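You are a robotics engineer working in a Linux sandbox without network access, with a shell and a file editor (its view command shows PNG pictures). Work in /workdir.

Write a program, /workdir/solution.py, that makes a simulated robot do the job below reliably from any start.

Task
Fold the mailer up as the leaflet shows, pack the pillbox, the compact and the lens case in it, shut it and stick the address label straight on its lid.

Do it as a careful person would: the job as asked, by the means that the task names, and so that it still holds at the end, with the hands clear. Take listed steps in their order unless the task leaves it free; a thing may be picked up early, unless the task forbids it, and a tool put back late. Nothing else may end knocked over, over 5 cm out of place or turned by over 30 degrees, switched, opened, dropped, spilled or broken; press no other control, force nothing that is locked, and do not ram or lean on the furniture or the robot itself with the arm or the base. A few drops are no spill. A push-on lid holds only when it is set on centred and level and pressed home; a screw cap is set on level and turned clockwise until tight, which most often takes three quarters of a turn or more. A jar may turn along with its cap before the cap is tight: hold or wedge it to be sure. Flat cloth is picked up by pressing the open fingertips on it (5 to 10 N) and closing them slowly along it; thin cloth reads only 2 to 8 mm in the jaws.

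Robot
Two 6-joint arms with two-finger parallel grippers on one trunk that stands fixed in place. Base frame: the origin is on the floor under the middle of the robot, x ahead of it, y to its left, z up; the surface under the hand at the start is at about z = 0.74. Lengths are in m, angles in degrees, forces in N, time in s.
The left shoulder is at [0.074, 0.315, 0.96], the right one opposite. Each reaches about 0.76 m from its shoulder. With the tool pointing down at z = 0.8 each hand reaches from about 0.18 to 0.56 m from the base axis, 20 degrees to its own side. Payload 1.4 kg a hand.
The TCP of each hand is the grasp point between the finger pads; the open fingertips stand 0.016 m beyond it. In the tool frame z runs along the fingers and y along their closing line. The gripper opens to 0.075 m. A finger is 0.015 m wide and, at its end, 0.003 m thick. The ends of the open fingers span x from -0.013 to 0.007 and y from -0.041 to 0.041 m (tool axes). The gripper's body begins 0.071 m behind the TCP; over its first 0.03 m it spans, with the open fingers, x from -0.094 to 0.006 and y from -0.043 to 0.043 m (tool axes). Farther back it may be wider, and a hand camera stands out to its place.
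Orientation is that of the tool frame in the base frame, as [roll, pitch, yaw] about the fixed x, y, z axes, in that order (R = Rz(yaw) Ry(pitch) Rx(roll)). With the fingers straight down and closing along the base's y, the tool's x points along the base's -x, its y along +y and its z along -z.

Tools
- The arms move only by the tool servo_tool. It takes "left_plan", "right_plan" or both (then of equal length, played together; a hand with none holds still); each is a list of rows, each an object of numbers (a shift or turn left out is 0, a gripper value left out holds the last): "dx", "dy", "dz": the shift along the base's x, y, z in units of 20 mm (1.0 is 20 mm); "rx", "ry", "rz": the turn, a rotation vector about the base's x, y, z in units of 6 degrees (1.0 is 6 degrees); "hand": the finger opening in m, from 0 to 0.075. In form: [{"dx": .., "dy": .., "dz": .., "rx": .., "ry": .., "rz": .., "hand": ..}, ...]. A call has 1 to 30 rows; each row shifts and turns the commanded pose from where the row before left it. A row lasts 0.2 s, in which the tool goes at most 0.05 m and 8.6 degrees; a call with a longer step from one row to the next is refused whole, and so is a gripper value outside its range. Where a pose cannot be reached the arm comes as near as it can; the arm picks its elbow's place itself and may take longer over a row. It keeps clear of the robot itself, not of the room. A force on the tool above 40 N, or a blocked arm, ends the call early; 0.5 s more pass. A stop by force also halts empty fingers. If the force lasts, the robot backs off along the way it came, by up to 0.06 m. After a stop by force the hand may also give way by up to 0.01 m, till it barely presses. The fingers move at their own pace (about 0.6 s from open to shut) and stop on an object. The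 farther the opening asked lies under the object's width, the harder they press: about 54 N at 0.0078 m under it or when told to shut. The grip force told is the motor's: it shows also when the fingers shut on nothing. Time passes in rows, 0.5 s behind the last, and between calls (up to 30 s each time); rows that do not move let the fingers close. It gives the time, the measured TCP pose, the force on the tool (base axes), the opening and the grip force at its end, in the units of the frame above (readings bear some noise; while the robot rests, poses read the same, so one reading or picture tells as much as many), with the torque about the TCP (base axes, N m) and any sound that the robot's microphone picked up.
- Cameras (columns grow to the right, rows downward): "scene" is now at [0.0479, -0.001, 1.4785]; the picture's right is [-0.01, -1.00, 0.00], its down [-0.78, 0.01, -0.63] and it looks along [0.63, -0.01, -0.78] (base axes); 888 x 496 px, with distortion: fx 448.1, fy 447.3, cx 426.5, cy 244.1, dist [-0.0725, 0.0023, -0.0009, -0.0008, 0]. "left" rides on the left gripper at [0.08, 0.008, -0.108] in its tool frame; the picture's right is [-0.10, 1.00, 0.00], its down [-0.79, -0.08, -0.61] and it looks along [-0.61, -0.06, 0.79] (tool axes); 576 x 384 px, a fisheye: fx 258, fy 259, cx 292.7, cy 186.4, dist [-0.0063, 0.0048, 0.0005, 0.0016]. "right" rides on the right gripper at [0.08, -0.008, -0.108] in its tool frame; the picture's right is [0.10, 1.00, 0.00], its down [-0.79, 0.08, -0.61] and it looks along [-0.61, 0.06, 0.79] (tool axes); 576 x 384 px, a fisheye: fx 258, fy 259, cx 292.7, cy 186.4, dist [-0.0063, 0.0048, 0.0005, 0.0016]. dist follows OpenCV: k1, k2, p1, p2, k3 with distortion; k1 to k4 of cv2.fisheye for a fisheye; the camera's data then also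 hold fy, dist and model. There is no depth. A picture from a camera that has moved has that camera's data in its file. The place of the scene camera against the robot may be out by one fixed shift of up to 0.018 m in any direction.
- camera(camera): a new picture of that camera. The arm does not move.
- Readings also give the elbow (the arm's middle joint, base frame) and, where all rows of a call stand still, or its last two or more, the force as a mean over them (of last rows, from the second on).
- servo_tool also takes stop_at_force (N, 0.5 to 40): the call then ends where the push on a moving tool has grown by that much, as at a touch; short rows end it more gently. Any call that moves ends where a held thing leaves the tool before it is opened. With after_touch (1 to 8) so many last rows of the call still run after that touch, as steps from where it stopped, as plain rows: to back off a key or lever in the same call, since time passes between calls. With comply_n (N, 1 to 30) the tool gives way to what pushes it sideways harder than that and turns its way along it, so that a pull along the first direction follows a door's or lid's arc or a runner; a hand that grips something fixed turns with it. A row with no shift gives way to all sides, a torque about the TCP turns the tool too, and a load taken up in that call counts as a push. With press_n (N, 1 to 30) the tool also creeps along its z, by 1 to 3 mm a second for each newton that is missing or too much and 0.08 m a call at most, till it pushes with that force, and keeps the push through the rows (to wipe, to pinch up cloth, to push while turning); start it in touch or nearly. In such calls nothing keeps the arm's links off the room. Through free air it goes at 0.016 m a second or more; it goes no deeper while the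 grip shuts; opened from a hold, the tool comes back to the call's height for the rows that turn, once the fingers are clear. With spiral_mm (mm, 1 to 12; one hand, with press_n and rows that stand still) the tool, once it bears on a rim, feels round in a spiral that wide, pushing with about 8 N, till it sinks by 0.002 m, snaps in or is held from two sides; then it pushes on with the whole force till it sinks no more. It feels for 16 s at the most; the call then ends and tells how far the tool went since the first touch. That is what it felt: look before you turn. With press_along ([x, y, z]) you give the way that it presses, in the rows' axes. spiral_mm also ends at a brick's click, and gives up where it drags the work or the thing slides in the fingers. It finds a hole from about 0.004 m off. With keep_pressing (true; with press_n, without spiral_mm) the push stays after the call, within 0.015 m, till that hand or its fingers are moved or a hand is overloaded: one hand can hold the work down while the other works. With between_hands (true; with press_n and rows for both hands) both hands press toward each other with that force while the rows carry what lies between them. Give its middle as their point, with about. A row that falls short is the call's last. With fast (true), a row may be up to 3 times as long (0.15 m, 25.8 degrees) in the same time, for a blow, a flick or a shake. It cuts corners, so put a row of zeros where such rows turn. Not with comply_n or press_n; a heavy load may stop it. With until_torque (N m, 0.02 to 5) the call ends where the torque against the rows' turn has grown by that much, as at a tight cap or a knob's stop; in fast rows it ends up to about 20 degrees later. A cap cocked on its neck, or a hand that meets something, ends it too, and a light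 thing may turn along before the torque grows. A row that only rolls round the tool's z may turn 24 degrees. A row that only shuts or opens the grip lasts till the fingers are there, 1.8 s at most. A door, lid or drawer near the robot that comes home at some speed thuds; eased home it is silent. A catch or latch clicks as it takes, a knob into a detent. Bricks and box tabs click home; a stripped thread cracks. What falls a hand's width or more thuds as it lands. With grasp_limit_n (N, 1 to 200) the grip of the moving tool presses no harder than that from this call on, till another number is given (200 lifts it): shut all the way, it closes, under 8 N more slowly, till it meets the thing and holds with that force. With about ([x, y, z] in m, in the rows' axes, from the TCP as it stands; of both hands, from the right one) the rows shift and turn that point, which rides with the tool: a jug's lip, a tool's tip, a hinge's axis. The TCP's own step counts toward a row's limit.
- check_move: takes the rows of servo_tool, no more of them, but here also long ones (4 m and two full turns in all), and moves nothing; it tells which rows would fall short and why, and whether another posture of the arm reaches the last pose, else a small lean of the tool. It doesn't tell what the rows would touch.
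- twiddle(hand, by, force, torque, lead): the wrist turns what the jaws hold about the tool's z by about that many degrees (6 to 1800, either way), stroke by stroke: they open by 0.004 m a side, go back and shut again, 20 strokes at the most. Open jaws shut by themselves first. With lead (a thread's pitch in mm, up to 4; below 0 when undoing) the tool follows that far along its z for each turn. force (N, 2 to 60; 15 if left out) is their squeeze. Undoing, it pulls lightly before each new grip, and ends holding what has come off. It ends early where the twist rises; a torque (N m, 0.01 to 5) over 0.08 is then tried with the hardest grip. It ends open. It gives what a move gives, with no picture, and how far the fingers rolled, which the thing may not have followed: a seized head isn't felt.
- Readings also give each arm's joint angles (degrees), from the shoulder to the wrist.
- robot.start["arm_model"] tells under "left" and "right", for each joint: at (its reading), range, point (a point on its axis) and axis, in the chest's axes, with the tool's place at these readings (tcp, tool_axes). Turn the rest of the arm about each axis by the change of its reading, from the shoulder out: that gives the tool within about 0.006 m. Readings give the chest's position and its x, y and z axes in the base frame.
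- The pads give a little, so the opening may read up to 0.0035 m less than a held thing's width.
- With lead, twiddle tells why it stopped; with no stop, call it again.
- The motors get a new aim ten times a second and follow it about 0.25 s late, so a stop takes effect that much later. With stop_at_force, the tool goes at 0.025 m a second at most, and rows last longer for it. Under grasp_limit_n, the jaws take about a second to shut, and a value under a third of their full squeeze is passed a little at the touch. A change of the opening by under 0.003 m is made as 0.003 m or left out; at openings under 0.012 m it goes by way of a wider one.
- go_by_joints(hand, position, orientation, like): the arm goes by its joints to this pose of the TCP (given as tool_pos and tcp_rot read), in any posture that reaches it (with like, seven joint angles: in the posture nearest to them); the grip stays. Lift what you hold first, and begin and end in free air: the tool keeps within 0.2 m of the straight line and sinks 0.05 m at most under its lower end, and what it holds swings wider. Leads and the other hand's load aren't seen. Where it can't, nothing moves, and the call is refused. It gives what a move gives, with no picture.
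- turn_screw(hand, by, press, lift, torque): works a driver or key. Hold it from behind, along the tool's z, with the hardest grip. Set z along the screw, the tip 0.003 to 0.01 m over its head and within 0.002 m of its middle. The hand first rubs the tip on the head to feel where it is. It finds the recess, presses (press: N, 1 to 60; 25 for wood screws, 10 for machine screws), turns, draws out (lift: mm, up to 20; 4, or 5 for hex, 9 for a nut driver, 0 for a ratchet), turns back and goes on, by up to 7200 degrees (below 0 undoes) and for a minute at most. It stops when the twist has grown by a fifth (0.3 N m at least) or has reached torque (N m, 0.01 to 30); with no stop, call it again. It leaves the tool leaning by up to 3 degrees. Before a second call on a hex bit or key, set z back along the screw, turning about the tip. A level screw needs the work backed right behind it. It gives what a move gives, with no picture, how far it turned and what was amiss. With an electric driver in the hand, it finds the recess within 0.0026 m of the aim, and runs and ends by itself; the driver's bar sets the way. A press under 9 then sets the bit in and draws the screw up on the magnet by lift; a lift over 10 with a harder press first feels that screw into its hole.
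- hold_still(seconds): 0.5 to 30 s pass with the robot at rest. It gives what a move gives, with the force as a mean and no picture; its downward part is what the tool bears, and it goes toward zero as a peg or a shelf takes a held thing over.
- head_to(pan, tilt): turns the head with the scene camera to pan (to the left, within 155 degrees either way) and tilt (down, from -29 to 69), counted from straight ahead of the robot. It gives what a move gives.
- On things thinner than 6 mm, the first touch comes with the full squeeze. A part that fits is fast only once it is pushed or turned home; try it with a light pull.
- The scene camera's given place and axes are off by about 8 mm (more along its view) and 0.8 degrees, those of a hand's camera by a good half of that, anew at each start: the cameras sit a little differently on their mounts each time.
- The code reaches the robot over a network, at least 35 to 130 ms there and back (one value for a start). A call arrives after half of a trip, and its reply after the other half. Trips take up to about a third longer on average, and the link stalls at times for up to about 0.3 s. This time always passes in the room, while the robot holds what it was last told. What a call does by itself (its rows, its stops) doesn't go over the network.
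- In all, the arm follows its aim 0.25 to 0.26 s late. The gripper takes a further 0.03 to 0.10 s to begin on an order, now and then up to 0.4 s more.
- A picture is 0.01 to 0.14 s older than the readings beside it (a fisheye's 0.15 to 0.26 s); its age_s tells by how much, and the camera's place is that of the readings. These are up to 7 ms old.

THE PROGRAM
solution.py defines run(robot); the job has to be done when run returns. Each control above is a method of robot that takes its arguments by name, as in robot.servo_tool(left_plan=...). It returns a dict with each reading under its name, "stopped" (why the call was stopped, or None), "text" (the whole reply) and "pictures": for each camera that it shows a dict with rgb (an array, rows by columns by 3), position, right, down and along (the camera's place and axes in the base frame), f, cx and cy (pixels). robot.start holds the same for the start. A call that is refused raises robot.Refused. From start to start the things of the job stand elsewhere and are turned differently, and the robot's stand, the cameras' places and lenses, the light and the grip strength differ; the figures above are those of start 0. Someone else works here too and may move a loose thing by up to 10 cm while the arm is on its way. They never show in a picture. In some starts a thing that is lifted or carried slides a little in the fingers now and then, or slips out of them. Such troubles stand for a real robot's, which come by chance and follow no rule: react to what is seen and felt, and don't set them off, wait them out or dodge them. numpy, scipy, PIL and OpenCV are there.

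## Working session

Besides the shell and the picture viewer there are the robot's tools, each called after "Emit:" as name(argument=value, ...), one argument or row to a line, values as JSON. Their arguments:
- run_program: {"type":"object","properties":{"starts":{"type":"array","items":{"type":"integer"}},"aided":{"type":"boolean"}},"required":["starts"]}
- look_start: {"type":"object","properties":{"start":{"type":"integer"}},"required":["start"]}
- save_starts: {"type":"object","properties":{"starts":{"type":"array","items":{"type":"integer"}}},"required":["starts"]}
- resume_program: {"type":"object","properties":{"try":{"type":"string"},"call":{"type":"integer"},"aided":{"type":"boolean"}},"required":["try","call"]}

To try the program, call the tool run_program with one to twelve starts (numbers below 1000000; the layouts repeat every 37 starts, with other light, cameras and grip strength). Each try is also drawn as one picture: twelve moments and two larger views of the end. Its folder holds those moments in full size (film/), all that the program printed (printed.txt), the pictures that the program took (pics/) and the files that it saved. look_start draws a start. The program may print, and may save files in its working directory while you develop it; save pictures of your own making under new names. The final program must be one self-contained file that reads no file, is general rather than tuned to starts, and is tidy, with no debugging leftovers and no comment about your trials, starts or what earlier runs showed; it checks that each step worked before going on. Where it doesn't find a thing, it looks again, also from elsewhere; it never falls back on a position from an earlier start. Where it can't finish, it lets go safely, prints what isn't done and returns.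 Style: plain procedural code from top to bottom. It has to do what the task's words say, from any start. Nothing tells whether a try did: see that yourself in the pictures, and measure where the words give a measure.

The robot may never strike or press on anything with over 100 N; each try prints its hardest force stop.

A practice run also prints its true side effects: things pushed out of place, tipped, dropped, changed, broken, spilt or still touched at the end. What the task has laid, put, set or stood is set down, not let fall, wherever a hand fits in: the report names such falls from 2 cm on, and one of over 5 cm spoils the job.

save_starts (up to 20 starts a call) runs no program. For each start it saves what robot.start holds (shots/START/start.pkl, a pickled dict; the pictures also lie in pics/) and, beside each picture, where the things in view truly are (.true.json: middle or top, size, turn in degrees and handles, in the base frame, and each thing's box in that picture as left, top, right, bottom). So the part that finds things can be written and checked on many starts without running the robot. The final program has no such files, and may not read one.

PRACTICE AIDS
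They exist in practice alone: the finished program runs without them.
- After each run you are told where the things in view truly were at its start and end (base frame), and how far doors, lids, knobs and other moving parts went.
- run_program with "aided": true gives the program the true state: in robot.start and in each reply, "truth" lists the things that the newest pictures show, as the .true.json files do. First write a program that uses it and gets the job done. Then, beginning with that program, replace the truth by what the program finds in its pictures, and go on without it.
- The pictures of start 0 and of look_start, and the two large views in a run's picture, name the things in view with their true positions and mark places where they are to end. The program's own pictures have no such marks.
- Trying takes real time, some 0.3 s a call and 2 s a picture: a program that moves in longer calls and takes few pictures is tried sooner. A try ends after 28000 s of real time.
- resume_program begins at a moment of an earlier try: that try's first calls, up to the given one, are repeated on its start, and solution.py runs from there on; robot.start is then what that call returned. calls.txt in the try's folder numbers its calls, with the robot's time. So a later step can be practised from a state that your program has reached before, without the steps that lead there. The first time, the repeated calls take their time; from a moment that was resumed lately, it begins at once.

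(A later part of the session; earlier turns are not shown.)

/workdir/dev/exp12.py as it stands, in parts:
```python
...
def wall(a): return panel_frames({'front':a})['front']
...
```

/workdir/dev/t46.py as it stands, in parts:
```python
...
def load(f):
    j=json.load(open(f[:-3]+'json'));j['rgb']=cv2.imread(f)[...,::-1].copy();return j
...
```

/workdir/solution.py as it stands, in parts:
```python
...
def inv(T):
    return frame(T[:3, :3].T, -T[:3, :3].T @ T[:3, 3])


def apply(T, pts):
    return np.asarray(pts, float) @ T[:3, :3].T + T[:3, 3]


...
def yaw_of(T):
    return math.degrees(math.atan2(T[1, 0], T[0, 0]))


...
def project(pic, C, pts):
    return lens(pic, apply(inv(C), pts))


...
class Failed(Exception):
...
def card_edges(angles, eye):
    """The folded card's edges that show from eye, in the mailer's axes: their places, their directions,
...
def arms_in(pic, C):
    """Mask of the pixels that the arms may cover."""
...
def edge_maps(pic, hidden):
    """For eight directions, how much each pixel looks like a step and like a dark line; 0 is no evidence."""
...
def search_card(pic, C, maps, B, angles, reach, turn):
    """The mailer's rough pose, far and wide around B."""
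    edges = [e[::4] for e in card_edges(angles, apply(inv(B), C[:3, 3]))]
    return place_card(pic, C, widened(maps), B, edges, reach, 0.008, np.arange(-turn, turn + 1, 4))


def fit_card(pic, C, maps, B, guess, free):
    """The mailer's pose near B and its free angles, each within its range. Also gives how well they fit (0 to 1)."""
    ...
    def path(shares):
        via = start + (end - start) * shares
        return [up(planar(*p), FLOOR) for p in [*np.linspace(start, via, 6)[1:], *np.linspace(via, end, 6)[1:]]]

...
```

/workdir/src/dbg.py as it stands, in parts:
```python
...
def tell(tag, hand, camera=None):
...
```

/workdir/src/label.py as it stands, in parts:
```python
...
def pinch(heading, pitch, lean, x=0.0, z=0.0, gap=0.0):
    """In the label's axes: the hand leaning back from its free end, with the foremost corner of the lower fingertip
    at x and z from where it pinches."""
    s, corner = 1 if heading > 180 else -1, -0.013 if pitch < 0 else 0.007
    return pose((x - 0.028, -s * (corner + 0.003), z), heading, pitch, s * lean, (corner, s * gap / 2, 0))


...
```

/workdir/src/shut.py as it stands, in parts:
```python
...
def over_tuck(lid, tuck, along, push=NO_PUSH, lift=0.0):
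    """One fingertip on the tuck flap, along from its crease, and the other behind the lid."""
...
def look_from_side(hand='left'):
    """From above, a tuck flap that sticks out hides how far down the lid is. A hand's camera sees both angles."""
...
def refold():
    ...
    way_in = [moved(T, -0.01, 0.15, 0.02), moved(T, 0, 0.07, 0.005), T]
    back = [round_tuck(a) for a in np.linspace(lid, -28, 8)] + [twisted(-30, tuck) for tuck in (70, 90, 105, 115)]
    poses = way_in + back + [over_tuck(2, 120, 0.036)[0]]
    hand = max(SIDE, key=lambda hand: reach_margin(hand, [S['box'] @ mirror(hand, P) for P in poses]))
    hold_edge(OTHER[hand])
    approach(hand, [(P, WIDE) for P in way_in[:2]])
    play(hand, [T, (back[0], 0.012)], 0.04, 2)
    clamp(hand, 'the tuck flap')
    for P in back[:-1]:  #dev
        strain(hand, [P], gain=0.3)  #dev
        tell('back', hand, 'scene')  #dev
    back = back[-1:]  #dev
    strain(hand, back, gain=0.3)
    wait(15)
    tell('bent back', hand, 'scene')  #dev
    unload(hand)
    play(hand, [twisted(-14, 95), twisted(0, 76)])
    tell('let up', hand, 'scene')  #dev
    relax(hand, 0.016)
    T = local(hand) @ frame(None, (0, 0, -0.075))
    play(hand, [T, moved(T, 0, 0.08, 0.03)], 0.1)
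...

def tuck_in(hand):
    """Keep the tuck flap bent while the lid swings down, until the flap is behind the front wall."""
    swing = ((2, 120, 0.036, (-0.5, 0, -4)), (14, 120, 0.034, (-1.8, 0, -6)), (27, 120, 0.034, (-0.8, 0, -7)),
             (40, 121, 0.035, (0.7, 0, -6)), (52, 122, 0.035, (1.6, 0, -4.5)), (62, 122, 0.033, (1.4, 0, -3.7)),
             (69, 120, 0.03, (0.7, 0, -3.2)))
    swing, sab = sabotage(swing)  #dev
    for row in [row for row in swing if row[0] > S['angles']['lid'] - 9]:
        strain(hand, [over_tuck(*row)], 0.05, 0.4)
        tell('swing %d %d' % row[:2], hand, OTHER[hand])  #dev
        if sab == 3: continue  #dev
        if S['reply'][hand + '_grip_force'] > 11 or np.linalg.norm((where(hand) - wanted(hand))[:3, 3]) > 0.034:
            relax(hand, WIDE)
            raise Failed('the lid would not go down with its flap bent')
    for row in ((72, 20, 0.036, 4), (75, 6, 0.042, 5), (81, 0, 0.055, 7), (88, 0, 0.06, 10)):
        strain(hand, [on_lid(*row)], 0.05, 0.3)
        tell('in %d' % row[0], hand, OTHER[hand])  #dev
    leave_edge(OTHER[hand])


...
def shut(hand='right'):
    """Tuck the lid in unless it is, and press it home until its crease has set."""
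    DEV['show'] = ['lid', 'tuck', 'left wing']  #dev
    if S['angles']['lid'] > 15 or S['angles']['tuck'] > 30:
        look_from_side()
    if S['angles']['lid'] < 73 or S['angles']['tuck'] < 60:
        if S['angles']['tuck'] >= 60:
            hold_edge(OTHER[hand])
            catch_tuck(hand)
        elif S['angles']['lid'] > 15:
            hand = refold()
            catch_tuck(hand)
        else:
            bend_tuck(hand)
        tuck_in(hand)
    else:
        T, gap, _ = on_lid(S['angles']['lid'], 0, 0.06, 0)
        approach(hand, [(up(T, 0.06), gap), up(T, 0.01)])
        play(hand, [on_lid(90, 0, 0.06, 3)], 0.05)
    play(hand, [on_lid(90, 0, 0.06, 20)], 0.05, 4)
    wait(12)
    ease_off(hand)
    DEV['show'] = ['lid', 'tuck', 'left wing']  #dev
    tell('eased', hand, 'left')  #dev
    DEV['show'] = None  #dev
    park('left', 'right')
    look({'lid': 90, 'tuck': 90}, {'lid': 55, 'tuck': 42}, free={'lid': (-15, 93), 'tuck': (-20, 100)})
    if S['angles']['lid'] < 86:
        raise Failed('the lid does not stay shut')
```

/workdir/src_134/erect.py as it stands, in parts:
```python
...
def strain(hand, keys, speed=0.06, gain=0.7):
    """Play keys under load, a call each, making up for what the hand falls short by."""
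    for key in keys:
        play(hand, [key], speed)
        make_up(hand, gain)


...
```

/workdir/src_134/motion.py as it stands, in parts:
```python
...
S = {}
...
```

```bash
cd /workdir && cut -c1-200 runs/140_start1225/log.txt | grep -v "> [0-9]* back " | tail -n +3
```

```text
664/1236 look 0 q 0.46 err [-0.1  2.9] -1 lid=64(56) tuck=74(-12)
665/1239 ===== shutting the lid 04:17:00
667/1243 side [(60.2, 15.9, np.float64(0.43)), (60.2, 15.9, np.float64(0.43)), (60.2, 26.4, np.float64(0.42)), (60.8, 12.0, np.float64(0.42)), (58.5, -14.2, np.float64(0.46))] 56.3 -12.2
679/1268 clamped the tuck flap 0.0023 54.2
681/1269   pic 2 scene  | box 461 -44 9 tilt 0
704/1302 >> 13 bent back left at [ 91.7  17.4 162.7] off [-0.8 -1.4  3.2] rot [-0.  -1.1  0.2] Fz 4.5 g 0.002 53.5 [-24.8, 113.1, 92.3]
706/1304 >> 14 let up left at [ 35.7  21.  175.5] off [-2.6  2.1 -1.6] rot [-0.3 -0.2  0.1] Fz -5.6 g 0.002 54.0 [3.6, 73.2, 92.3]
710/1309 >> 15 let go left at [-21.2 152.4 219. ] off [-0.2  3.5 -0.4] rot [ 0.3 -0.1  0.1] Fz -4.2 g 0.0162 0.1 [6.5, 67.3, 92.3]
716/1319 >> 16 over left at [ 43.7  12.8 203. ] off [ 1.6 -1.2  3.1] rot [-0.4 -0.2  0.3] Fz -0.8 g 0.0542 0.1 [6.5, 67.3, 92.3]
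718/1320 >> 17 on left at [ 35.8  17.2 171.8] off [-3.5  3.2 -1.6] rot [0.6 1.  0.4] Fz 3.2 g 0.0571 0.7 [7.3, 84.0, 92.3]
720/1321 >> 18 bend 95 left at [ 38.6  17.  173.2] off [-6.   2.9 -0.4] rot [ 0.2  0.9 -0.1] Fz -1.3 g 0.0571 0.5 [6.9, 85.1, 92.3]
722/1323 >> 19 bend 112 left at [ 37.8  18.3 164.5] off [-6.1  4.3  2.5] rot [ 0.5  1.3 -0.1] Fz 4.1 g 0.0508 0.3 [5.6, 95.2, 92.3]
723/1323 >> 20 caught left at [ 37.8  18.3 164.5] off [-6.1  4.3  2.5] rot [ 0.5  1.3 -0.1] Fz 4.1 g 0.0508 0.3 [5.6, 95.2, 92.3]
723/1323 sabotage 0
725/1324 >> 21 swing 2 120 left at [ 25.   17.6 147.3] off [-13.1   3.6 -10.4] rot [ 1.4  3.  -0.1] Fz 4.3 g 0.0339 0.4 [15.0, 114.9, 92.3]
727/1325 >> 22 swing 14 120 left at [  4.4  18.5 137.6] off [-16.5   4.4 -12.2] rot [ 2.   3.2 -0.7] Fz 3.6 g 0.0342 3.1 [29.2, 106.0, 92.3]
728/1327 SAID stopped in row 4 (left hand): the held thing left the tool; the commanded pose is now the measured one
731/1329 >> 23 swing 27 120 left at [ -7.6  19.5 127.1] off [-12.4   5.5  -8.8] rot [ 1.8  2.9 -0.3] Fz 4.4 g 0.0342 3.0 [40.5, 99.7, 92.3]
732/1330 SAID stopped in row 1 (left hand): the held thing left the tool; the commanded pose is now the measured one
735/1333 >> 24 swing 40 121 left at [-12.9  19.5 117.3] off [-5.5  5.4 -1.8] rot [1.3 1.6 0.3] Fz 4.7 g 0.0342 1.9 [48.5, 103.0, 92.3]
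736/1334 SAID stopped in row 1 (left hand): the held thing left the tool; the commanded pose is now the measured one
738/1337 SAID stopped in row 6 (left hand): the held thing left the tool; the commanded pose is now the measured one
741/1339   pic 25 right  | box 463 -44 9 tilt 0
741/1339 >> 25 swing 52 122 left at [-20.6  18.9  98. ] off [-3.5  4.9 -6.5] rot [1.1 1.5 0.1] Fz 0.6 g 0.0339 1.9 [62.3, 109.7, 92.3]
743/1341 >> 26 swing 62 122 left at [-27.1  18.8  87.3] off [-2.8  4.7 -5.2] rot [ 1.   0.9 -0.1] Fz -1.4 g 0.0339 1.1 [70.5, 106.9, 92.3]
745/1342 >> 27 swing 69 120 left at [-31.1  18.1  81.2] off [-1.2  4.  -3.3] rot [ 0.3  0.3 -0.1] Fz 5.6 g 0.0339 1.1 [75.7, 104.0, 92.3]
747/1345 >> 28 in 72 left at [-28.3  15.7  85.2] off [6.4 1.7 0. ] rot [-0.2 -1.2  1.2] Fz 1.5 g 0.0371 0.0 [74.2, 100.8, 92.3]
749/1347 >> 29 in 75 left at [-24.4  14.4  84.7] off [14.8  0.3 -0.7] rot [ 0.1 -3.4  1.5] Fz 2.0 g 0.0432 0.3 [73.6, 101.2, 92.3]
751/1349 >> 30 in 81 left at [-30.3  15.3  78.5] off [17.   1.3 -1.2] rot [-0.  -3.9  1.2] Fz 2.4 g 0.0554 1.1 [78.2, 99.3, 92.3]
753/1350 >> 31 in 88 left at [-39.9  17.4  61.6] off [11.   3.3 -8.6] rot [ 1.3 -2.3  0.8] Fz 7.5 g 0.0606 0.1 [91.4, 88.1, 92.3]
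760/1373 >> 32 eased left at [-49.6  16.  151.2] off [1.4 2.  3.7] rot [-0.1 -0.9  0.9] Fz -5.4 g 0.0606 0.0 [91.5, 88.1, 92.2]
762/1376 look 33 q 0.55 0.55 err [-2.   2.8] -1 lid=89() tuck=91()
763/1381 ===== sticking the label on 04:21:00
765/1382 spot label 2.45 [ 460. -505.  815.] -18 err [-7.8 -0.2] 0
769/1388 CHECK every row is in reach
769/1388 pinch (270, -10) 45 False
770/1388 hover label 1.89 [ 6. -1.  0.] -0.0 err [-1.8 -1.2] 0
770/1388 NEAR FEEDER (0, 1)
771/1392 NEAR FEEDER (0, 1)
772/1393 NEAR FEEDER (0, 1)
773/1394 NEAR FEEDER (0, 1)
774/1395 NEAR FEEDER (0, 1)
775/1396 NEAR FEEDER (0, 1)
776/1398 NEAR FEEDER (0, 1)
777/1399 NEAR FEEDER (0, 1)
779/1400   pic 36 right under |
779/1400 NEAR FEEDER (-1, 1)
780/1402 NEAR FEEDER (4, 1)
782/1407 peeled 0.0003 0.43
783/1407 look 38 q 0.55 err [-2.   2.8] -1
789/1417   pic 39 scene over |
798/1433   pic 40 scene pressed |
806/1450 look 41 q 0.55 err [-1.8  2.8] -1 lid=89() tuck=91()
807/1450 on lid 5.06 [  0.2 -19.2] -1.2 err [1.2 2.8] 0
824/1481 look 43 q 0.54 err [-1.5  2.6] -1 lid=90() tuck=90(88)
825/1481 on lid 5.05 [  1.3 -19.4] -1.1 err [1.5 2.6] 0
826/1481   pic 45 scene end | label [ -2.  -18.9  63. ] yaw -2 tilt 2
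826/1481 END 04:23:20
```

View /workdir/runs/140_start1225/film.png

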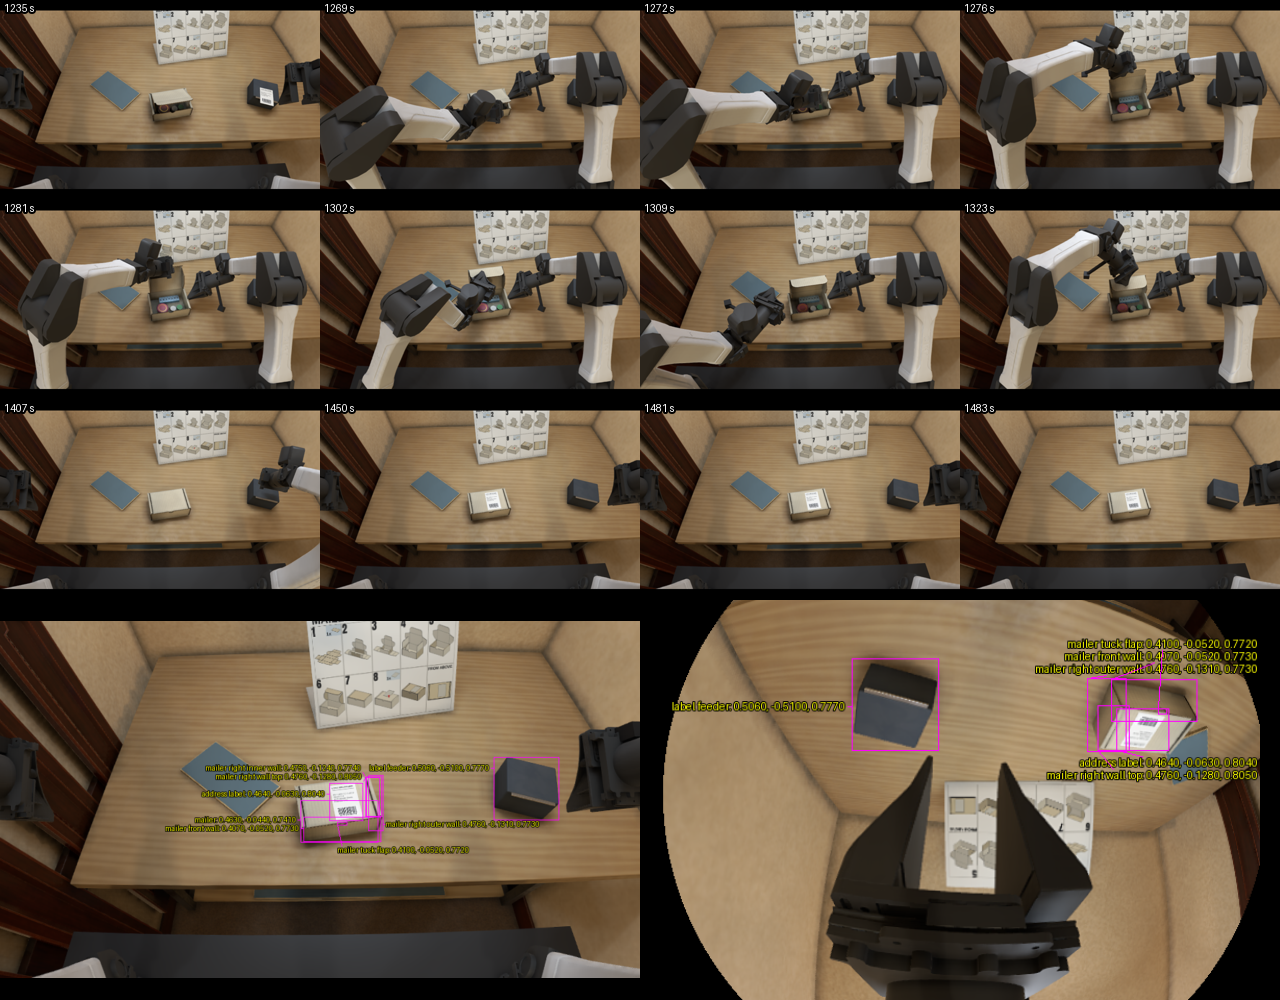

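```bash
cd /workdir && sed -n 90,175p src/label.py; cat dev/ends.py
```

```text
def lay_label(held):
    """Touch the hanging label's far end to the lid, lay the rest down toward the robot, and slip the fingers off it."""
    has_moved()
    at = partial(lay_key, S['box'], held)
    move(right=[at(49, 0.06), at(49, 0.02)])
    settle('right')
    peek('over')  #dev
    move(0.03, 2, right=[at(slope) for slope in (47, 38, 28, 18, 8, 3)])
    way_in = [pose((0.03, 0.22, 0.14), 110, 35), pose((0.045, 0.11, 0.11), 75, 50)]
    play('left', [(way_in[0], 0.0), way_in[1]], 0.15)
    hold('left', pose((0.033, LABEL_Y + 0.006, LID_TOP + 0.001), 70, 52, 0, PADS), 8, 0.03)
    peek('pressed')  #dev
    move(0.03, 2, right=[at(3, gap=0.012)])
    move(0.03, right=[at(3, 0.001, -0.02, 0.012), at(3, 0.001, -0.045, 0.012)])
    lift_off('left', 0.03)
    play('left', way_in[::-1], 0.15)
    park('left')
    move(right=[at(3, 0.06, -0.05, 0.012)])
    park('right')


def label_on_lid():
    """The label's pose in the mailer's axes, or None if it is not on the lid. A lid that has come up is first pressed home."""
    look(free={'lid': (73, 93), 'tuck': (85, 110)})
    if S['angles']['lid'] < 86:
        shut()
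    base = FLOOR + LID_TOP - STANDS['label'][0]
    T, sure = find(picture('scene'), S['scene'], 'label', base, S['box'][:2, 3], 0.06, ' on the lid')
    note('on lid %.2f' % sure, (inv(S['box']) @ T)[:2, 3] * 1000, '%.1f' % yaw_of(inv(S['box']) @ T), miss(T, 'address label'))  #dev
    if 'label' in DEV.get('blind', ()): sure = 0  #dev
    if sure < 2:
        hand = 'left' if S['box'][1, 3] > 0 else 'right'
        play(hand, [(pose((-0.02, 0.0, 0.17), 170, 15), WIDE)], 0.18, 3)
        nearer = find(picture(hand), eye_of(hand), 'label', base, S['box'][:2, 3], 0.06, ' on the lid')
        T, sure = max((T, sure), nearer, key=lambda seen: seen[1])
        note('on lid close by %.2f' % sure, (inv(S['box']) @ T)[:2, 3] * 1000, '%.1f' % yaw_of(inv(S['box']) @ T), miss(T, 'address label'))  #dev
        park(hand)
    return inv(S['box']) @ T if sure > 1 else None


def press_label(L):
    """Press the label on all along, with both fingertips."""
    hand = 'left' if (S['box'] @ L)[1, 3] > 0 else 'right'
    for along, high in ((0.034, 0.05), (0.012, 0.01), (-0.01, 0.01), (-0.032, 0.01)):
        x, y, _ = apply(L, (along, 0, 0))
        T = pose((np.clip(x, -0.045, 0.045), y * SIDE[hand], LID_TOP + 0.001), 180, 25, 0, PADS)
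        move(**{hand: (up(wanted(hand), 0.01), None, NO_PUSH)})
        play(hand, [(up(T, high), 0.036), up(T, 0.008)], 0.15)
        play(hand, [T, (None, None, (0, 0, -12))], 0.04, 3)
    ease_off(hand)
    park(hand)


def stick_label():
    park('left', 'right')
    if not S.get('peeled') or label_on_lid() is None:
        lay_label(peel_label())
    L = label_on_lid()
    if L is None:
        raise Failed('the label is not on the lid')
    press_label(L)
    L = label_on_lid()
    if L is None or abs(yaw_of(L)) > 10:
        raise Failed('the label is not straight on the lid')
# python3 dev/ends.py RUNPREFIX : last scene picture of each try, cropped round the mailer
import sys,glob,cv2,os
sys.path.append('/workdir/dev')
from mont import mont
ims=[]
for p in sys.argv[1:]:
  for d in sorted(glob.glob('/workdir/runs/%s*'%p)):
    f=sorted(glob.glob(d+'/pics/*scene.png'),key=lambda f:int(os.path.basename(f).split('_')[0]))[-1]
    i=cv2.imread(f)[200:380,340:580].copy()
    i=cv2.resize(i,None,fx=2,fy=2,interpolation=cv2.INTER_CUBIC)
    cv2.putText(i,os.path.basename(d),(3,16),0,0.6,(0,255,255),1);ims.append(i)
mont(ims,min(4,len(ims)),'/tmp/a.png',1.0)
```

```bash
cd /workdir && cp src/shut.py /tmp/shut_140.py && python3 - <<'E'
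s=open('src/shut.py').read()
s=s.replace('''def tuck_in(hand):
    """Keep the tuck flap bent while the lid swings down, until the flap is behind the front wall."""
''','''def tuck_in(hand, again):
    """Keep the tuck flap bent while the lid swings down, until the flap is behind the front wall.
    A lid that has been down before resists less: it gets a lighter push and a tighter pinch."""
''')
s=s.replace("""        strain(hand, [over_tuck(*row)], 0.05, 0.4)
        tell('swing""","""        T, gap, push = over_tuck(*row)
        strain(hand, [(T, gap - 0.004, np.multiply(push, 0.65)) if again else (T, gap, push)], 0.05, 0.4)
        tell('swing""")
s=s.replace("""    if S['angles']['lid'] > 15 or S['angles']['tuck'] > 30:
        look_from_side()
""","""    again = S['angles']['lid'] > 15 or S['angles']['tuck'] > 30
    if again:
        look_from_side()
""").replace("        tuck_in(hand)\n","        tuck_in(hand, again)\n")
s=s.replace("""    for P in back[:-1]:  #dev
        strain(hand, [P], gain=0.3)  #dev
        tell('back', hand, 'scene')  #dev
    back = back[-1:]  #dev
""","")
open('src/shut.py','w').write(s)
E
python3 dev/build.py "DEV['stop']='sticking the label on'" "DEV['pick']=[(1234.6,('135_start1225',661)),(1228,('135_start2',658))]" "DEV['force']={'lid': (-15, 93), 'tuck': (-20, 100)}" "DEV['guess']={'lid':55,'tuck':42}" "DEV['tries']=1"; sed -n 740,748p runs/135_start2/calls.txt; ls runs/135_start2/*.pkl | tail -4
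```

```text
2492 lines
740 1222.5 s servo_tool
741 1224.3 s servo_tool
742 1225.1 s servo_tool
743 1226.5 s servo_tool
744 1227.3 s go_by_joints
745 1228.3 s servo_tool
746 1228.4 s camera
747 1234.1 s servo_tool
748 1235.1 s servo_tool
runs/135_start2/state_575.pkl
runs/135_start2/state_616.pkl
runs/135_start2/state_658.pkl
runs/135_start2/state_74.pkl
```

Emit:
resume_program(
  try="134_start1225",
  call=668,
  aided=true,
)

```text
start 1225: the program ran to its end; ended at 1371 s after 85 calls; force stops 0; side effects: none; picture: runs/141_start1225/film.png
truly, at the start (base frame, m): mailer middle [0.459, -0.221, 0.741], turned -63.0 degrees; pillbox middle [0.509, 0.158, 0.759], turned 139.0 degrees; mailer inside top [0.463, -0.219, 0.743], turned -63.0 degrees; compact middle [0.561, 0.219, 0.758], turned 139.0 degrees; lens case middle [0.614, 0.279, 0.758], turned 139.0 degrees; address label middle [0.47, -0.498, 0.815], turned -108.0 degrees; mailer left front ear middle [0.332, -0.163, 0.741], turned to -0.0 degrees (shut 90.0, open 0.0); mailer left outer wall middle [0.404, -0.114, 0.741], turned to -0.0 degrees (shut 90.0, open 0.0); mailer left wall top middle [0.388, -0.083, 0.741], turned to 0.0 degrees (shut 90.0, open 0.0); mailer left inner wall middle [0.372, -0.053, 0.741], turned to 0.0 degrees (shut 90.0, open 0.0); mailer front wall middle [0.382, -0.261, 0.741], turned to 0.0 degrees (shut 90.0, open 0.0); mailer left back ear middle [0.485, -0.083, 0.741], turned to 0.0 degrees (shut 90.0, open 0.0); mailer back wall middle [0.538, -0.18, 0.741], turned to -0.0 degrees (shut 90.0, open 0.0); mailer right front ear middle [0.433, -0.358, 0.741], turned to -0.0 degrees (shut 90.0, open 0.0); mailer right outer wall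 middle [0.515, -0.327, 0.741], turned to -0.0 degrees (shut 90.0, open 0.0); mailer left lid wing middle [0.568, -0.051, 0.741], turned to 0.0 degrees (shut 90.0, open 0.0)
truly, at the end (base frame, m): mailer middle [0.463, -0.046, 0.741], turned -81.0 degrees; address label middle [0.47, -0.498, 0.815], turned -108.0 degrees; label feeder middle [0.506, -0.51, 0.777], turned -108.0 degrees; mailer right wall top middle [0.476, -0.13, 0.805], turned to 86.5 degrees (shut 90.0, open 0.0); mailer right outer wall middle [0.476, -0.134, 0.773], turned to 89.6 degrees (shut 90.0, open 0.0); mailer right inner wall middle [0.475, -0.127, 0.774], turned to 92.9 degrees (shut 90.0, open 0.0); lost property board middle [0.576, 0.229, 0.745], turned 140.0 degrees
truly, parts that move: mailer left front ear turns from 90 (shut) to 0 (open) degrees: -0 at the start, -0 to 89.5 on the way, 89.5 at the end; mailer left outer wall turns from 90 (shut) to 0 (open) degrees: -0 at the start, -0 to 89.6 on the way, 89.6 at the end; mailer left wall top turns from 90 (shut) to 0 (open) degrees: 0 at the start, 0 to 87.4 on the way, 87.3 at the end; mailer left inner wall turns from 90 (shut) to 0 (open) degrees: 0 at the start, 0 to 92.1 on the way, 92.1 at the end; mailer front wall turns from 90 (shut) to 0 (open) degrees: 0 at the start, 0 to 90.7 on the way, 89.3 at the end; mailer left back ear turns from 90 (shut) to 0 (open) degrees: 0 at the start, 0 to 0 on the way, 0 at the end; mailer back wall turns from 90 (shut) to 0 (open) degrees: -0 at the start, -0 to 91.2 on the way, 91.1 at the end; mailer right front ear turns from 90 (shut) to 0 (open) degrees: -0 at the start, -0 to -0 on the way, -0 at the end
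```

```bash
cd /workdir && cut -c1-200 runs/141_start1225/log.txt | tail -n +5
```

```text
667/1243 side [(60.2, 16.3, np.float64(0.42)), (60.0, 16.8, np.float64(0.42)), (60.2, 24.1, np.float64(0.42)), (58.5, -14.8, np.float64(0.45)), (60.7, 12.0, np.float64(0.41))] 56.3 -12.2
680/1269 clamped the tuck flap 0.0023 53.4
694/1302   pic 2 scene  | box 463 -46 9 tilt 1
694/1302 >> 2 bent back left at [ 90.8  17.5 163. ] off [-1.7 -1.3  3.5] rot [ 0.  -0.7  0. ] Fz 4.5 g 0.002 54.7 [-24.1, 112.1, 92.3]
696/1304 >> 3 let up left at [ 36.1  20.1 175.9] off [-2.1  1.3 -1.1] rot [-0.4 -0.4 -0. ] Fz -5.1 g 0.002 53.7 [3.2, 74.0, 92.3]
700/1309 >> 4 let go left at [-22.  151.5 217.3] off [-2.   3.1 -2.2] rot [ 0.2 -0.   0.2] Fz -3.6 g 0.0162 0.1 [6.5, 66.7, 92.3]
706/1319 >> 5 over left at [ 37.9  19.7 187.5] off [ -4.1   5.6 -12.4] rot [1.6 2.  0.3] Fz -1.1 g 0.0542 0.1 [6.5, 66.7, 92.3]
708/1320 >> 6 on left at [ 33.1  19.1 164.1] off [-6.2  5.  -9.4] rot [1.6 2.  0.4] Fz 3.6 g 0.0571 0.2 [10.0, 90.2, 92.3]
710/1322 >> 7 bend 95 left at [ 39.7  18.1 169.4] off [-4.9  4.  -4.1] rot [0.9 1.2 0.1] Fz -1.5 g 0.0571 0.0 [7.3, 89.7, 92.3]
712/1323 >> 8 bend 112 left at [ 38.   19.6 156.2] off [-5.9  5.5 -5.8] rot [ 1.2  1.8 -0. ] Fz 5.1 g 0.0508 0.6 [7.3, 105.8, 92.3]
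713/1323 >> 9 caught left at [ 38.   19.6 156.2] off [-5.9  5.5 -5.8] rot [ 1.2  1.8 -0. ] Fz 5.1 g 0.0508 0.6 [7.3, 105.8, 92.3]
713/1323 sabotage 0
715/1324 >> 10 swing 2 120 left at [ 31.7  18.1 152.7] off [-6.4  4.1 -5. ] rot [1.  1.7 0.2] Fz 5.8 g 0.0299 2.1 [10.0, 116.1, 92.3]
717/1325 >> 11 swing 14 120 left at [  7.8  19.1 137. ] off [-13.    5.  -12.8] rot [ 2.1  2.9 -0.5] Fz 3.1 g 0.0287 3.5 [28.0, 119.0, 92.3]
719/1327 >> 12 swing 27 120 left at [ -0.6  19.1 131.5] off [-5.4  5.1 -4.4] rot [1.2 1.1 0.1] Fz 5.1 g 0.0287 3.0 [34.8, 116.2, 92.3]
721/1328 >> 13 swing 40 121 left at [-13.4  19.2 119.2] off [-6.   5.2  0.2] rot [1.2 1.5 0.1] Fz 5.7 g 0.0284 2.8 [47.1, 112.5, 92.3]
723/1330 >> 14 swing 52 122 left at [-23.4  20.   99.9] off [-6.2  6.  -4.5] rot [1.5 1.1 0.2] Fz 2.7 g 0.0287 3.2 [62.2, 112.4, 92.3]
725/1332 >> 15 swing 62 122 left at [-29.1  19.6  85.6] off [-4.8  5.6 -6.9] rot [ 1.1  1.5 -0.1] Fz 1.5 g 0.0287 3.4 [72.2, 112.7, 92.2]
727/1333 >> 16 swing 69 120 left at [-33.3  18.7  77.9] off [-3.4  4.7 -6.7] rot [0.8 0.9 0. ] Fz 5.5 g 0.0284 2.0 [78.5, 111.2, 92.2]
729/1335 >> 17 in 72 left at [-29.5  12.6  83.9] off [ 5.2 -1.5 -1.2] rot [-0.3 -1.   0.7] Fz 3.0 g 0.0354 2.5 [74.7, 101.6, 92.2]
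731/1337 >> 18 in 75 left at [-25.8   8.7  84.7] off [13.4 -5.3 -0.7] rot [-1.1 -2.7  0.7] Fz 1.5 g 0.0418 0.4 [74.0, 101.0, 92.2]
733/1338 >> 19 in 81 left at [-31.7  10.2  78.3] off [15.6 -3.9 -1.4] rot [-0.8 -3.3  0.8] Fz 1.7 g 0.0551 0.9 [78.5, 99.2, 92.2]
735/1340 >> 20 in 88 left at [-42.6  15.9  61.4] off [ 8.3  1.9 -8.8] rot [ 0.8 -1.7  0.3] Fz 9.1 g 0.0603 0.0 [91.3, 88.3, 92.2]
742/1363 >> 21 eased left at [-46.   13.2 147.3] off [ 5.  -0.8 -0.2] rot [ 0.1 -1.1  0.7] Fz -5.5 g 0.0603 0.0 [91.3, 88.2, 92.2]
744/1366 look 22 q 0.55 0.55 err [-2.3  2.4] -0 lid=89() tuck=91()
745/1371 ===== sticking the label on 04:27:50
746/1371   pic 23 scene end |
746/1371 END 04:27:51
```

```bash
cd /workdir && cat runs/134_start1225/pics/669_scene.json | head -c 700; echo; python3 - <<'E'
import sys,pickle,json,cv2,numpy as np
sys.path.insert(0,'/workdir')
import solution as s
name,old,dev,seen,t,pos=pickle.load(open('runs/135_start1225/state_661.pkl','rb'))
L=pickle.load(open('runs/135_start1225/log.pkl','rb'))
s.S.update(old)
e=[e for e in L if e['tag']=='handed'][0]
k=L.index(e) if False else [i for i,x in enumerate(L) if x is e][0]
e=L[k+1]; s.S.update(e['S']); s.S['reply']=e['r']
C=s.S['scene']; ims=[]
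B=s.S['box']
for n,g,free,mask in ((644,{'lid':0,'tuck':0},{'lid':(-15,15),'tuck':(-20,20)},0),(654,{'lid':0,'tuck':0},{},0),(669,{'lid':3,'tuck':74},{'lid':(-3,10),'tuck':(50,85)},1),(669,{'lid':3,'tuck':74},{'lid':(-10,30),'tuck':(30,95)},1)):
    rgb=cv2.imread('runs/134_start1225/pics/%d_scene.png'%n)[...,::-1].copy()
    pic=dict(e['pic'],rgb=rgb)
    maps=s.edge_maps(pic,s.arms_in(pic,C)*mask)
    ang={**s.S['angles'],**g}
    near=s.fit_card(pic,C,maps,B,ang,free)
    far=s.fit_card(pic,C,maps,s.search_card(pic,C,maps,B,ang,0.12,32),ang,free)
    for f in (near,far): print(n,f[0][:2,3]*1000,'%.1f'%s.yaw_of(f[0]),f[1]['lid'],f[1]['tuck'],'%.2f'%f[2])
    f=far if far[2]>max(near[2]+0.06,0.32) else near
    if n!=669: B=f[0]
    im=cv2.resize(rgb[...,::-1],None,fx=3,fy=3,interpolation=cv2.INTER_CUBIC)
    P=s.card_edges(f[1],s.apply(s.inv(f[0]),C[:3,3]))[0]
    for u,v in s.project(pic,C,s.apply(f[0],P)): cv2.circle(im,(int(u*3+1),int(v*3+1)),1,(0,255,0),-1)
    ims.append(im[450:1000,1200:1700])
cv2.imwrite('/tmp/a.png',np.hstack(ims[1:]))
E
```

```text
{"position": [0.0409, -0.0001, 1.4707], "right": [-0.0016, -1.0, 0.0], "down": [-0.8293, 0.0013, -0.5588], "along": [0.5588, -0.0009, -0.8293], "f": 472.3, "cx": 426.5, "cy": 244.1, "fy": 471.4, "dist": [-0.0725, 0.0023, -0.0009, -0.0008, 0], "model": "radial", "age_s": 0.04}
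644 [435.1 -60.9] 3.5 3.0 -0.3 0.45
644 [435.2 -60.9] 3.5 3.0 -0.3 0.45
654 [436.2 -61.5] 3.5 0 0 0.40
654 [436.2 -61.5] 3.5 0 0 0.40
669 [447.2 -62.8] 7.7 1.3 50.0 0.48
669 [447.2 -62.8] 7.7 1.3 50.0 0.48
669 [447.5 -62.9] 7.8 2.0 48.0 0.48
669 [447.5 -62.9] 7.8 2.0 48.0 0.48
```

View /tmp/a.png

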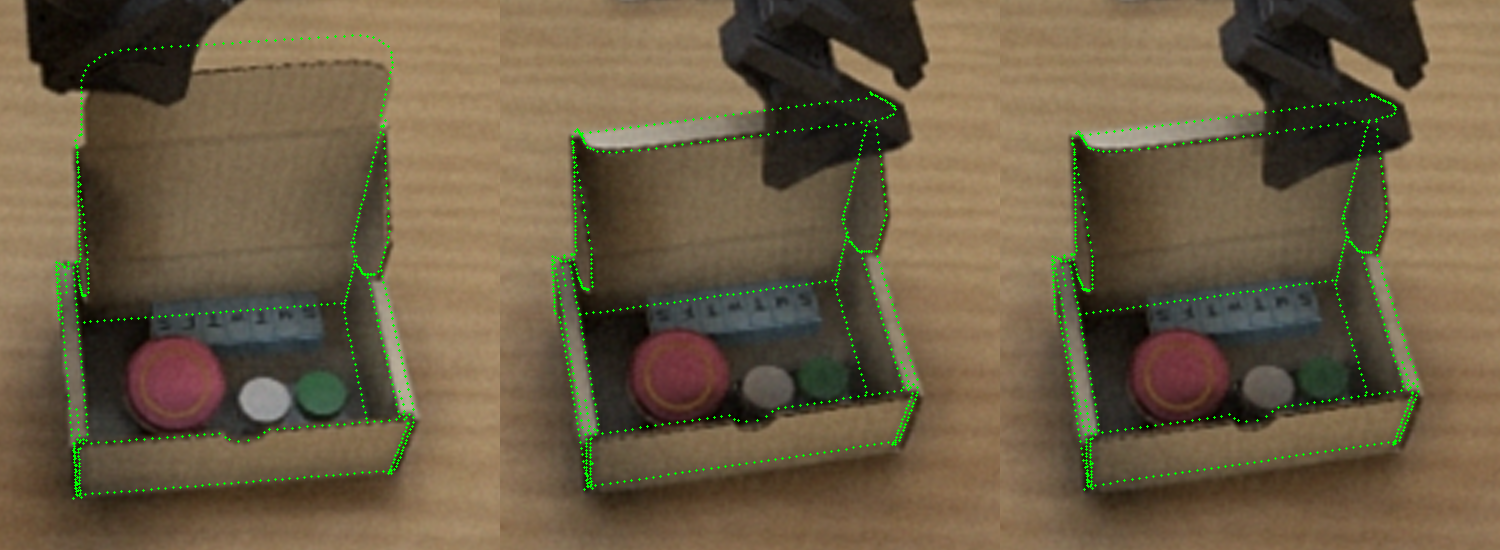

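```bash
cd /workdir && python3 - <<'E'
import glob,re
for f in sorted(glob.glob('runs/*/log.txt')):
    n=int(f.split('/')[1].split('_')[0])
    if n<90: continue
    L=open(f).read().split('\n')
    for i,l in enumerate(L):
        if ' handed ' in l:
            out=[re.sub(r'.*look \d+ ','',x) for x in L[i+1:i+5] if ' look ' in x and 'tuck=' in x]
            print(f.split('/')[1],out[-1:] ,end=' ; ')
E
grep -c "" /dev/null; grep -h "TROUBLE" runs/1[0-3]*/log.txt | cut -d' ' -f2- | sort | uniq -c | sort -rn | head -20
```

```text
091_start119 [] ; 091_start121 [] ; 091_start123 [] ; 091_start124 [] ; 091_start126 [] ; 091_start127 [] ; 091_start129 [] ; 091_start132 [] ; 091_start136 [] ; 093_start123 [] ; 094_start132 [] ; 095_start129 [] ; 096_start123 [] ; 097_start124 [] ; 098_start131 [] ; 098_start135 [] ; 098_start137 [] ; 098_start138 [] ; 098_start139 [] ; 098_start140 [] ; 098_start141 [] ; 098_start142 [] ; 098_start144 [] ; 098_start145 [] ; 098_start146 [] ; 098_start147 [] ; 100_start140 [] ; 101_start141 [] ; 102_start142 [] ; 103_start141 [] ; 104_start111 [] ; 104_start114 [] ; 104_start115 [] ; 104_start116 [] ; 104_start117 [] ; 104_start122 [] ; 104_start149 [] ; 104_start150 [] ; 104_start155 [] ; 104_start156 [] ; 104_start157 [] ; 104_start158 [] ; 105_start150 ['q 0.51 err [ 1.5 -1.7] 1 lid=3(2) tuck=71(72)'] ; 105_start160 ['q 0.46 err [-0.6  1.4] -1 lid=3(2) tuck=74(76)'] ; 105_start161 ['q 0.49 err [ 2.9 -0. ] -0 lid=3(3) tuck=75(75)'] ; 105_start162 ['q 0.46 err [4.2 0.5] 2 lid=3(6) tuck=72(64)'] ; 105_start163 ['q 0.44 err [3.4 0.5] 2 lid=2(3) tuck=73(72)'] ; 105_start164 ['q 0.43 err [-0.2  0. ] 2 lid=3(1) tuck=74(80)'] ; 105_start165 ['q 0.44 err [ 3.3 -1.4] 0 lid=2(2) tuck=74(72)'] ; 105_start166 ['q 0.43 err [ 5.1 -0.4] 1 lid=2(1) tuck=73(79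)'] ; 105_start167 ['q 0.42 err [4.9 0.6] -1 lid=3(2) tuck=74(77)'] ; 105_start168 ['q 0.49 err [4.9 0.5] -0 lid=3(2) tuck=74(78)'] ; 105_start169 ['q 0.44 err [ 3.8 -4.2] -2 lid=3(2) tuck=72(76)'] ; 105_start170 ['q 0.50 err [2.3 0.4] -0 lid=3(4) tuck=76(74)'] ; 116_start1111 ['q 0.48 err [-1.4  1.5] 1 lid=6(4) tuck=71(74)'] ; 116_start1122 ['q 0.46 err [1.3 1.3] -1 lid=2(1) tuck=73(74)'] ; 116_start1137 ['q 0.42 err [ 0.5 -0.4] -2 lid=3(2) tuck=73(77)'] ; 116_start1140 ['q 0.41 err [ 3.6 -0.7] 0 lid=2(2) tuck=75(77)'] ; 116_start1143 ['q 0.45 err [2.5 0.3] 1 lid=3(3) tuck=73(74)'] ; 132_start1214 ['q 0.35 err [ 5.1 -1.1] 0 lid=3(2) tuck=74(81)'] ; 132_start1300 ['q 0.49 err [1.5 0.6] -2 lid=3(4) tuck=75(74)'] ; 132_start1301 ['q 0.36 err [2.8 1. ] -3 lid=3(1) tuck=72(79)'] ; 132_start1302 ['q 0.42 err [-0.1 -1.4] 3 lid=3(3) tuck=74(74)'] ; 132_start1303 ['q 0.52 err [2.  1.4] -1 lid=3(4) tuck=74(73)'] ; 132_start1304 ['q 0.41 err [3.3 0.3] -1 lid=3(4) tuck=75(74)'] ; 132_start1305 ['q 0.45 err [ 0.1 -0.9] -2 lid=3(3) tuck=76(76)'] ; 135_start0 ['q 0.41 err [4.3 0.2] 1 lid=3(2) tuck=72(76)'] ; 135_start1 ['q 0.45 err [-0.4  1.3] 1 lid=3(2) tuck=75(77)'] ; 135_start1225 ['q 0.49 err [3.7 2.1] 0 lid=3(2) tuck=76(79)'] ; 135_start1227 ['q 0.41 err [3.  0.3] -0 lid=3(2) tuck=72(76)'] ; 135_start2 ['q 0.47 err [ 1.2 -2.1] 1 lid=3(4) tuck=74(72)'] ; 135_start3 ['q 0.44 err [ 0.9 -0.5] -2 lid=3(4) tuck=74(74)'] ; 135_start5 ['q 0.42 err [-1.5  0.7] -2 lid=3(3) tuck=74(76)'] ; 135_start6 ['q 0.40 err [1.5 0.5] -0 lid=3(3) tuck=74(75)'] ; 135_start8 ['q 0.45 err [2.8 1.1] -1 lid=3(3) tuck=72(76)'] ; 135_start9 ['q 0.44 err [5.7 0.3] -1 lid=3(2) tuck=74(77)'] ; 136_start1225 ['q 0.16 err [-50.1   5.4] 0 lid=3(36) tuck=74(16)'] ; 136_start1225 ['q 0.33 err [1.9 2.6] -0 lid=9(38) tuck=75(16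)'] ; 137_start1225 ['q 0.15 err [-20.7   6. ] 0 lid=0(45) tuck=76(6)'] ; 138_start1225 ['q 0.38 err [0.3 2.8] 0 lid=6(30) tuck=74(31)'] ; 0
     20 TROUBLE the tuck flap was missed
     14 TROUBLE the lid does not stay shut
      6 TROUBLE test
      5 TROUBLE the pillbox was moved
      5 TROUBLE the lens case was moved
      5 TROUBLE the lens case was missed
      5 TROUBLE the label was missed
      5 TROUBLE a flap was missed
      4 TROUBLE the label is not to be seen
      4 TROUBLE the compact was moved
      3 TROUBLE the lens case is out of reach
      3 TROUBLE an ear does not stay in
      2 TROUBLE the mailer is not to be seen
      2 TROUBLE the compact has slipped from the fingers
      1 TROUBLE the right side wall would not roll over
      1 TROUBLE the right side wall is jammed
      1 TROUBLE the label is not on the lid
      1 TROUBLE the front wall has slipped from the fingers
      1 TROUBLE a wing does not stay in
```

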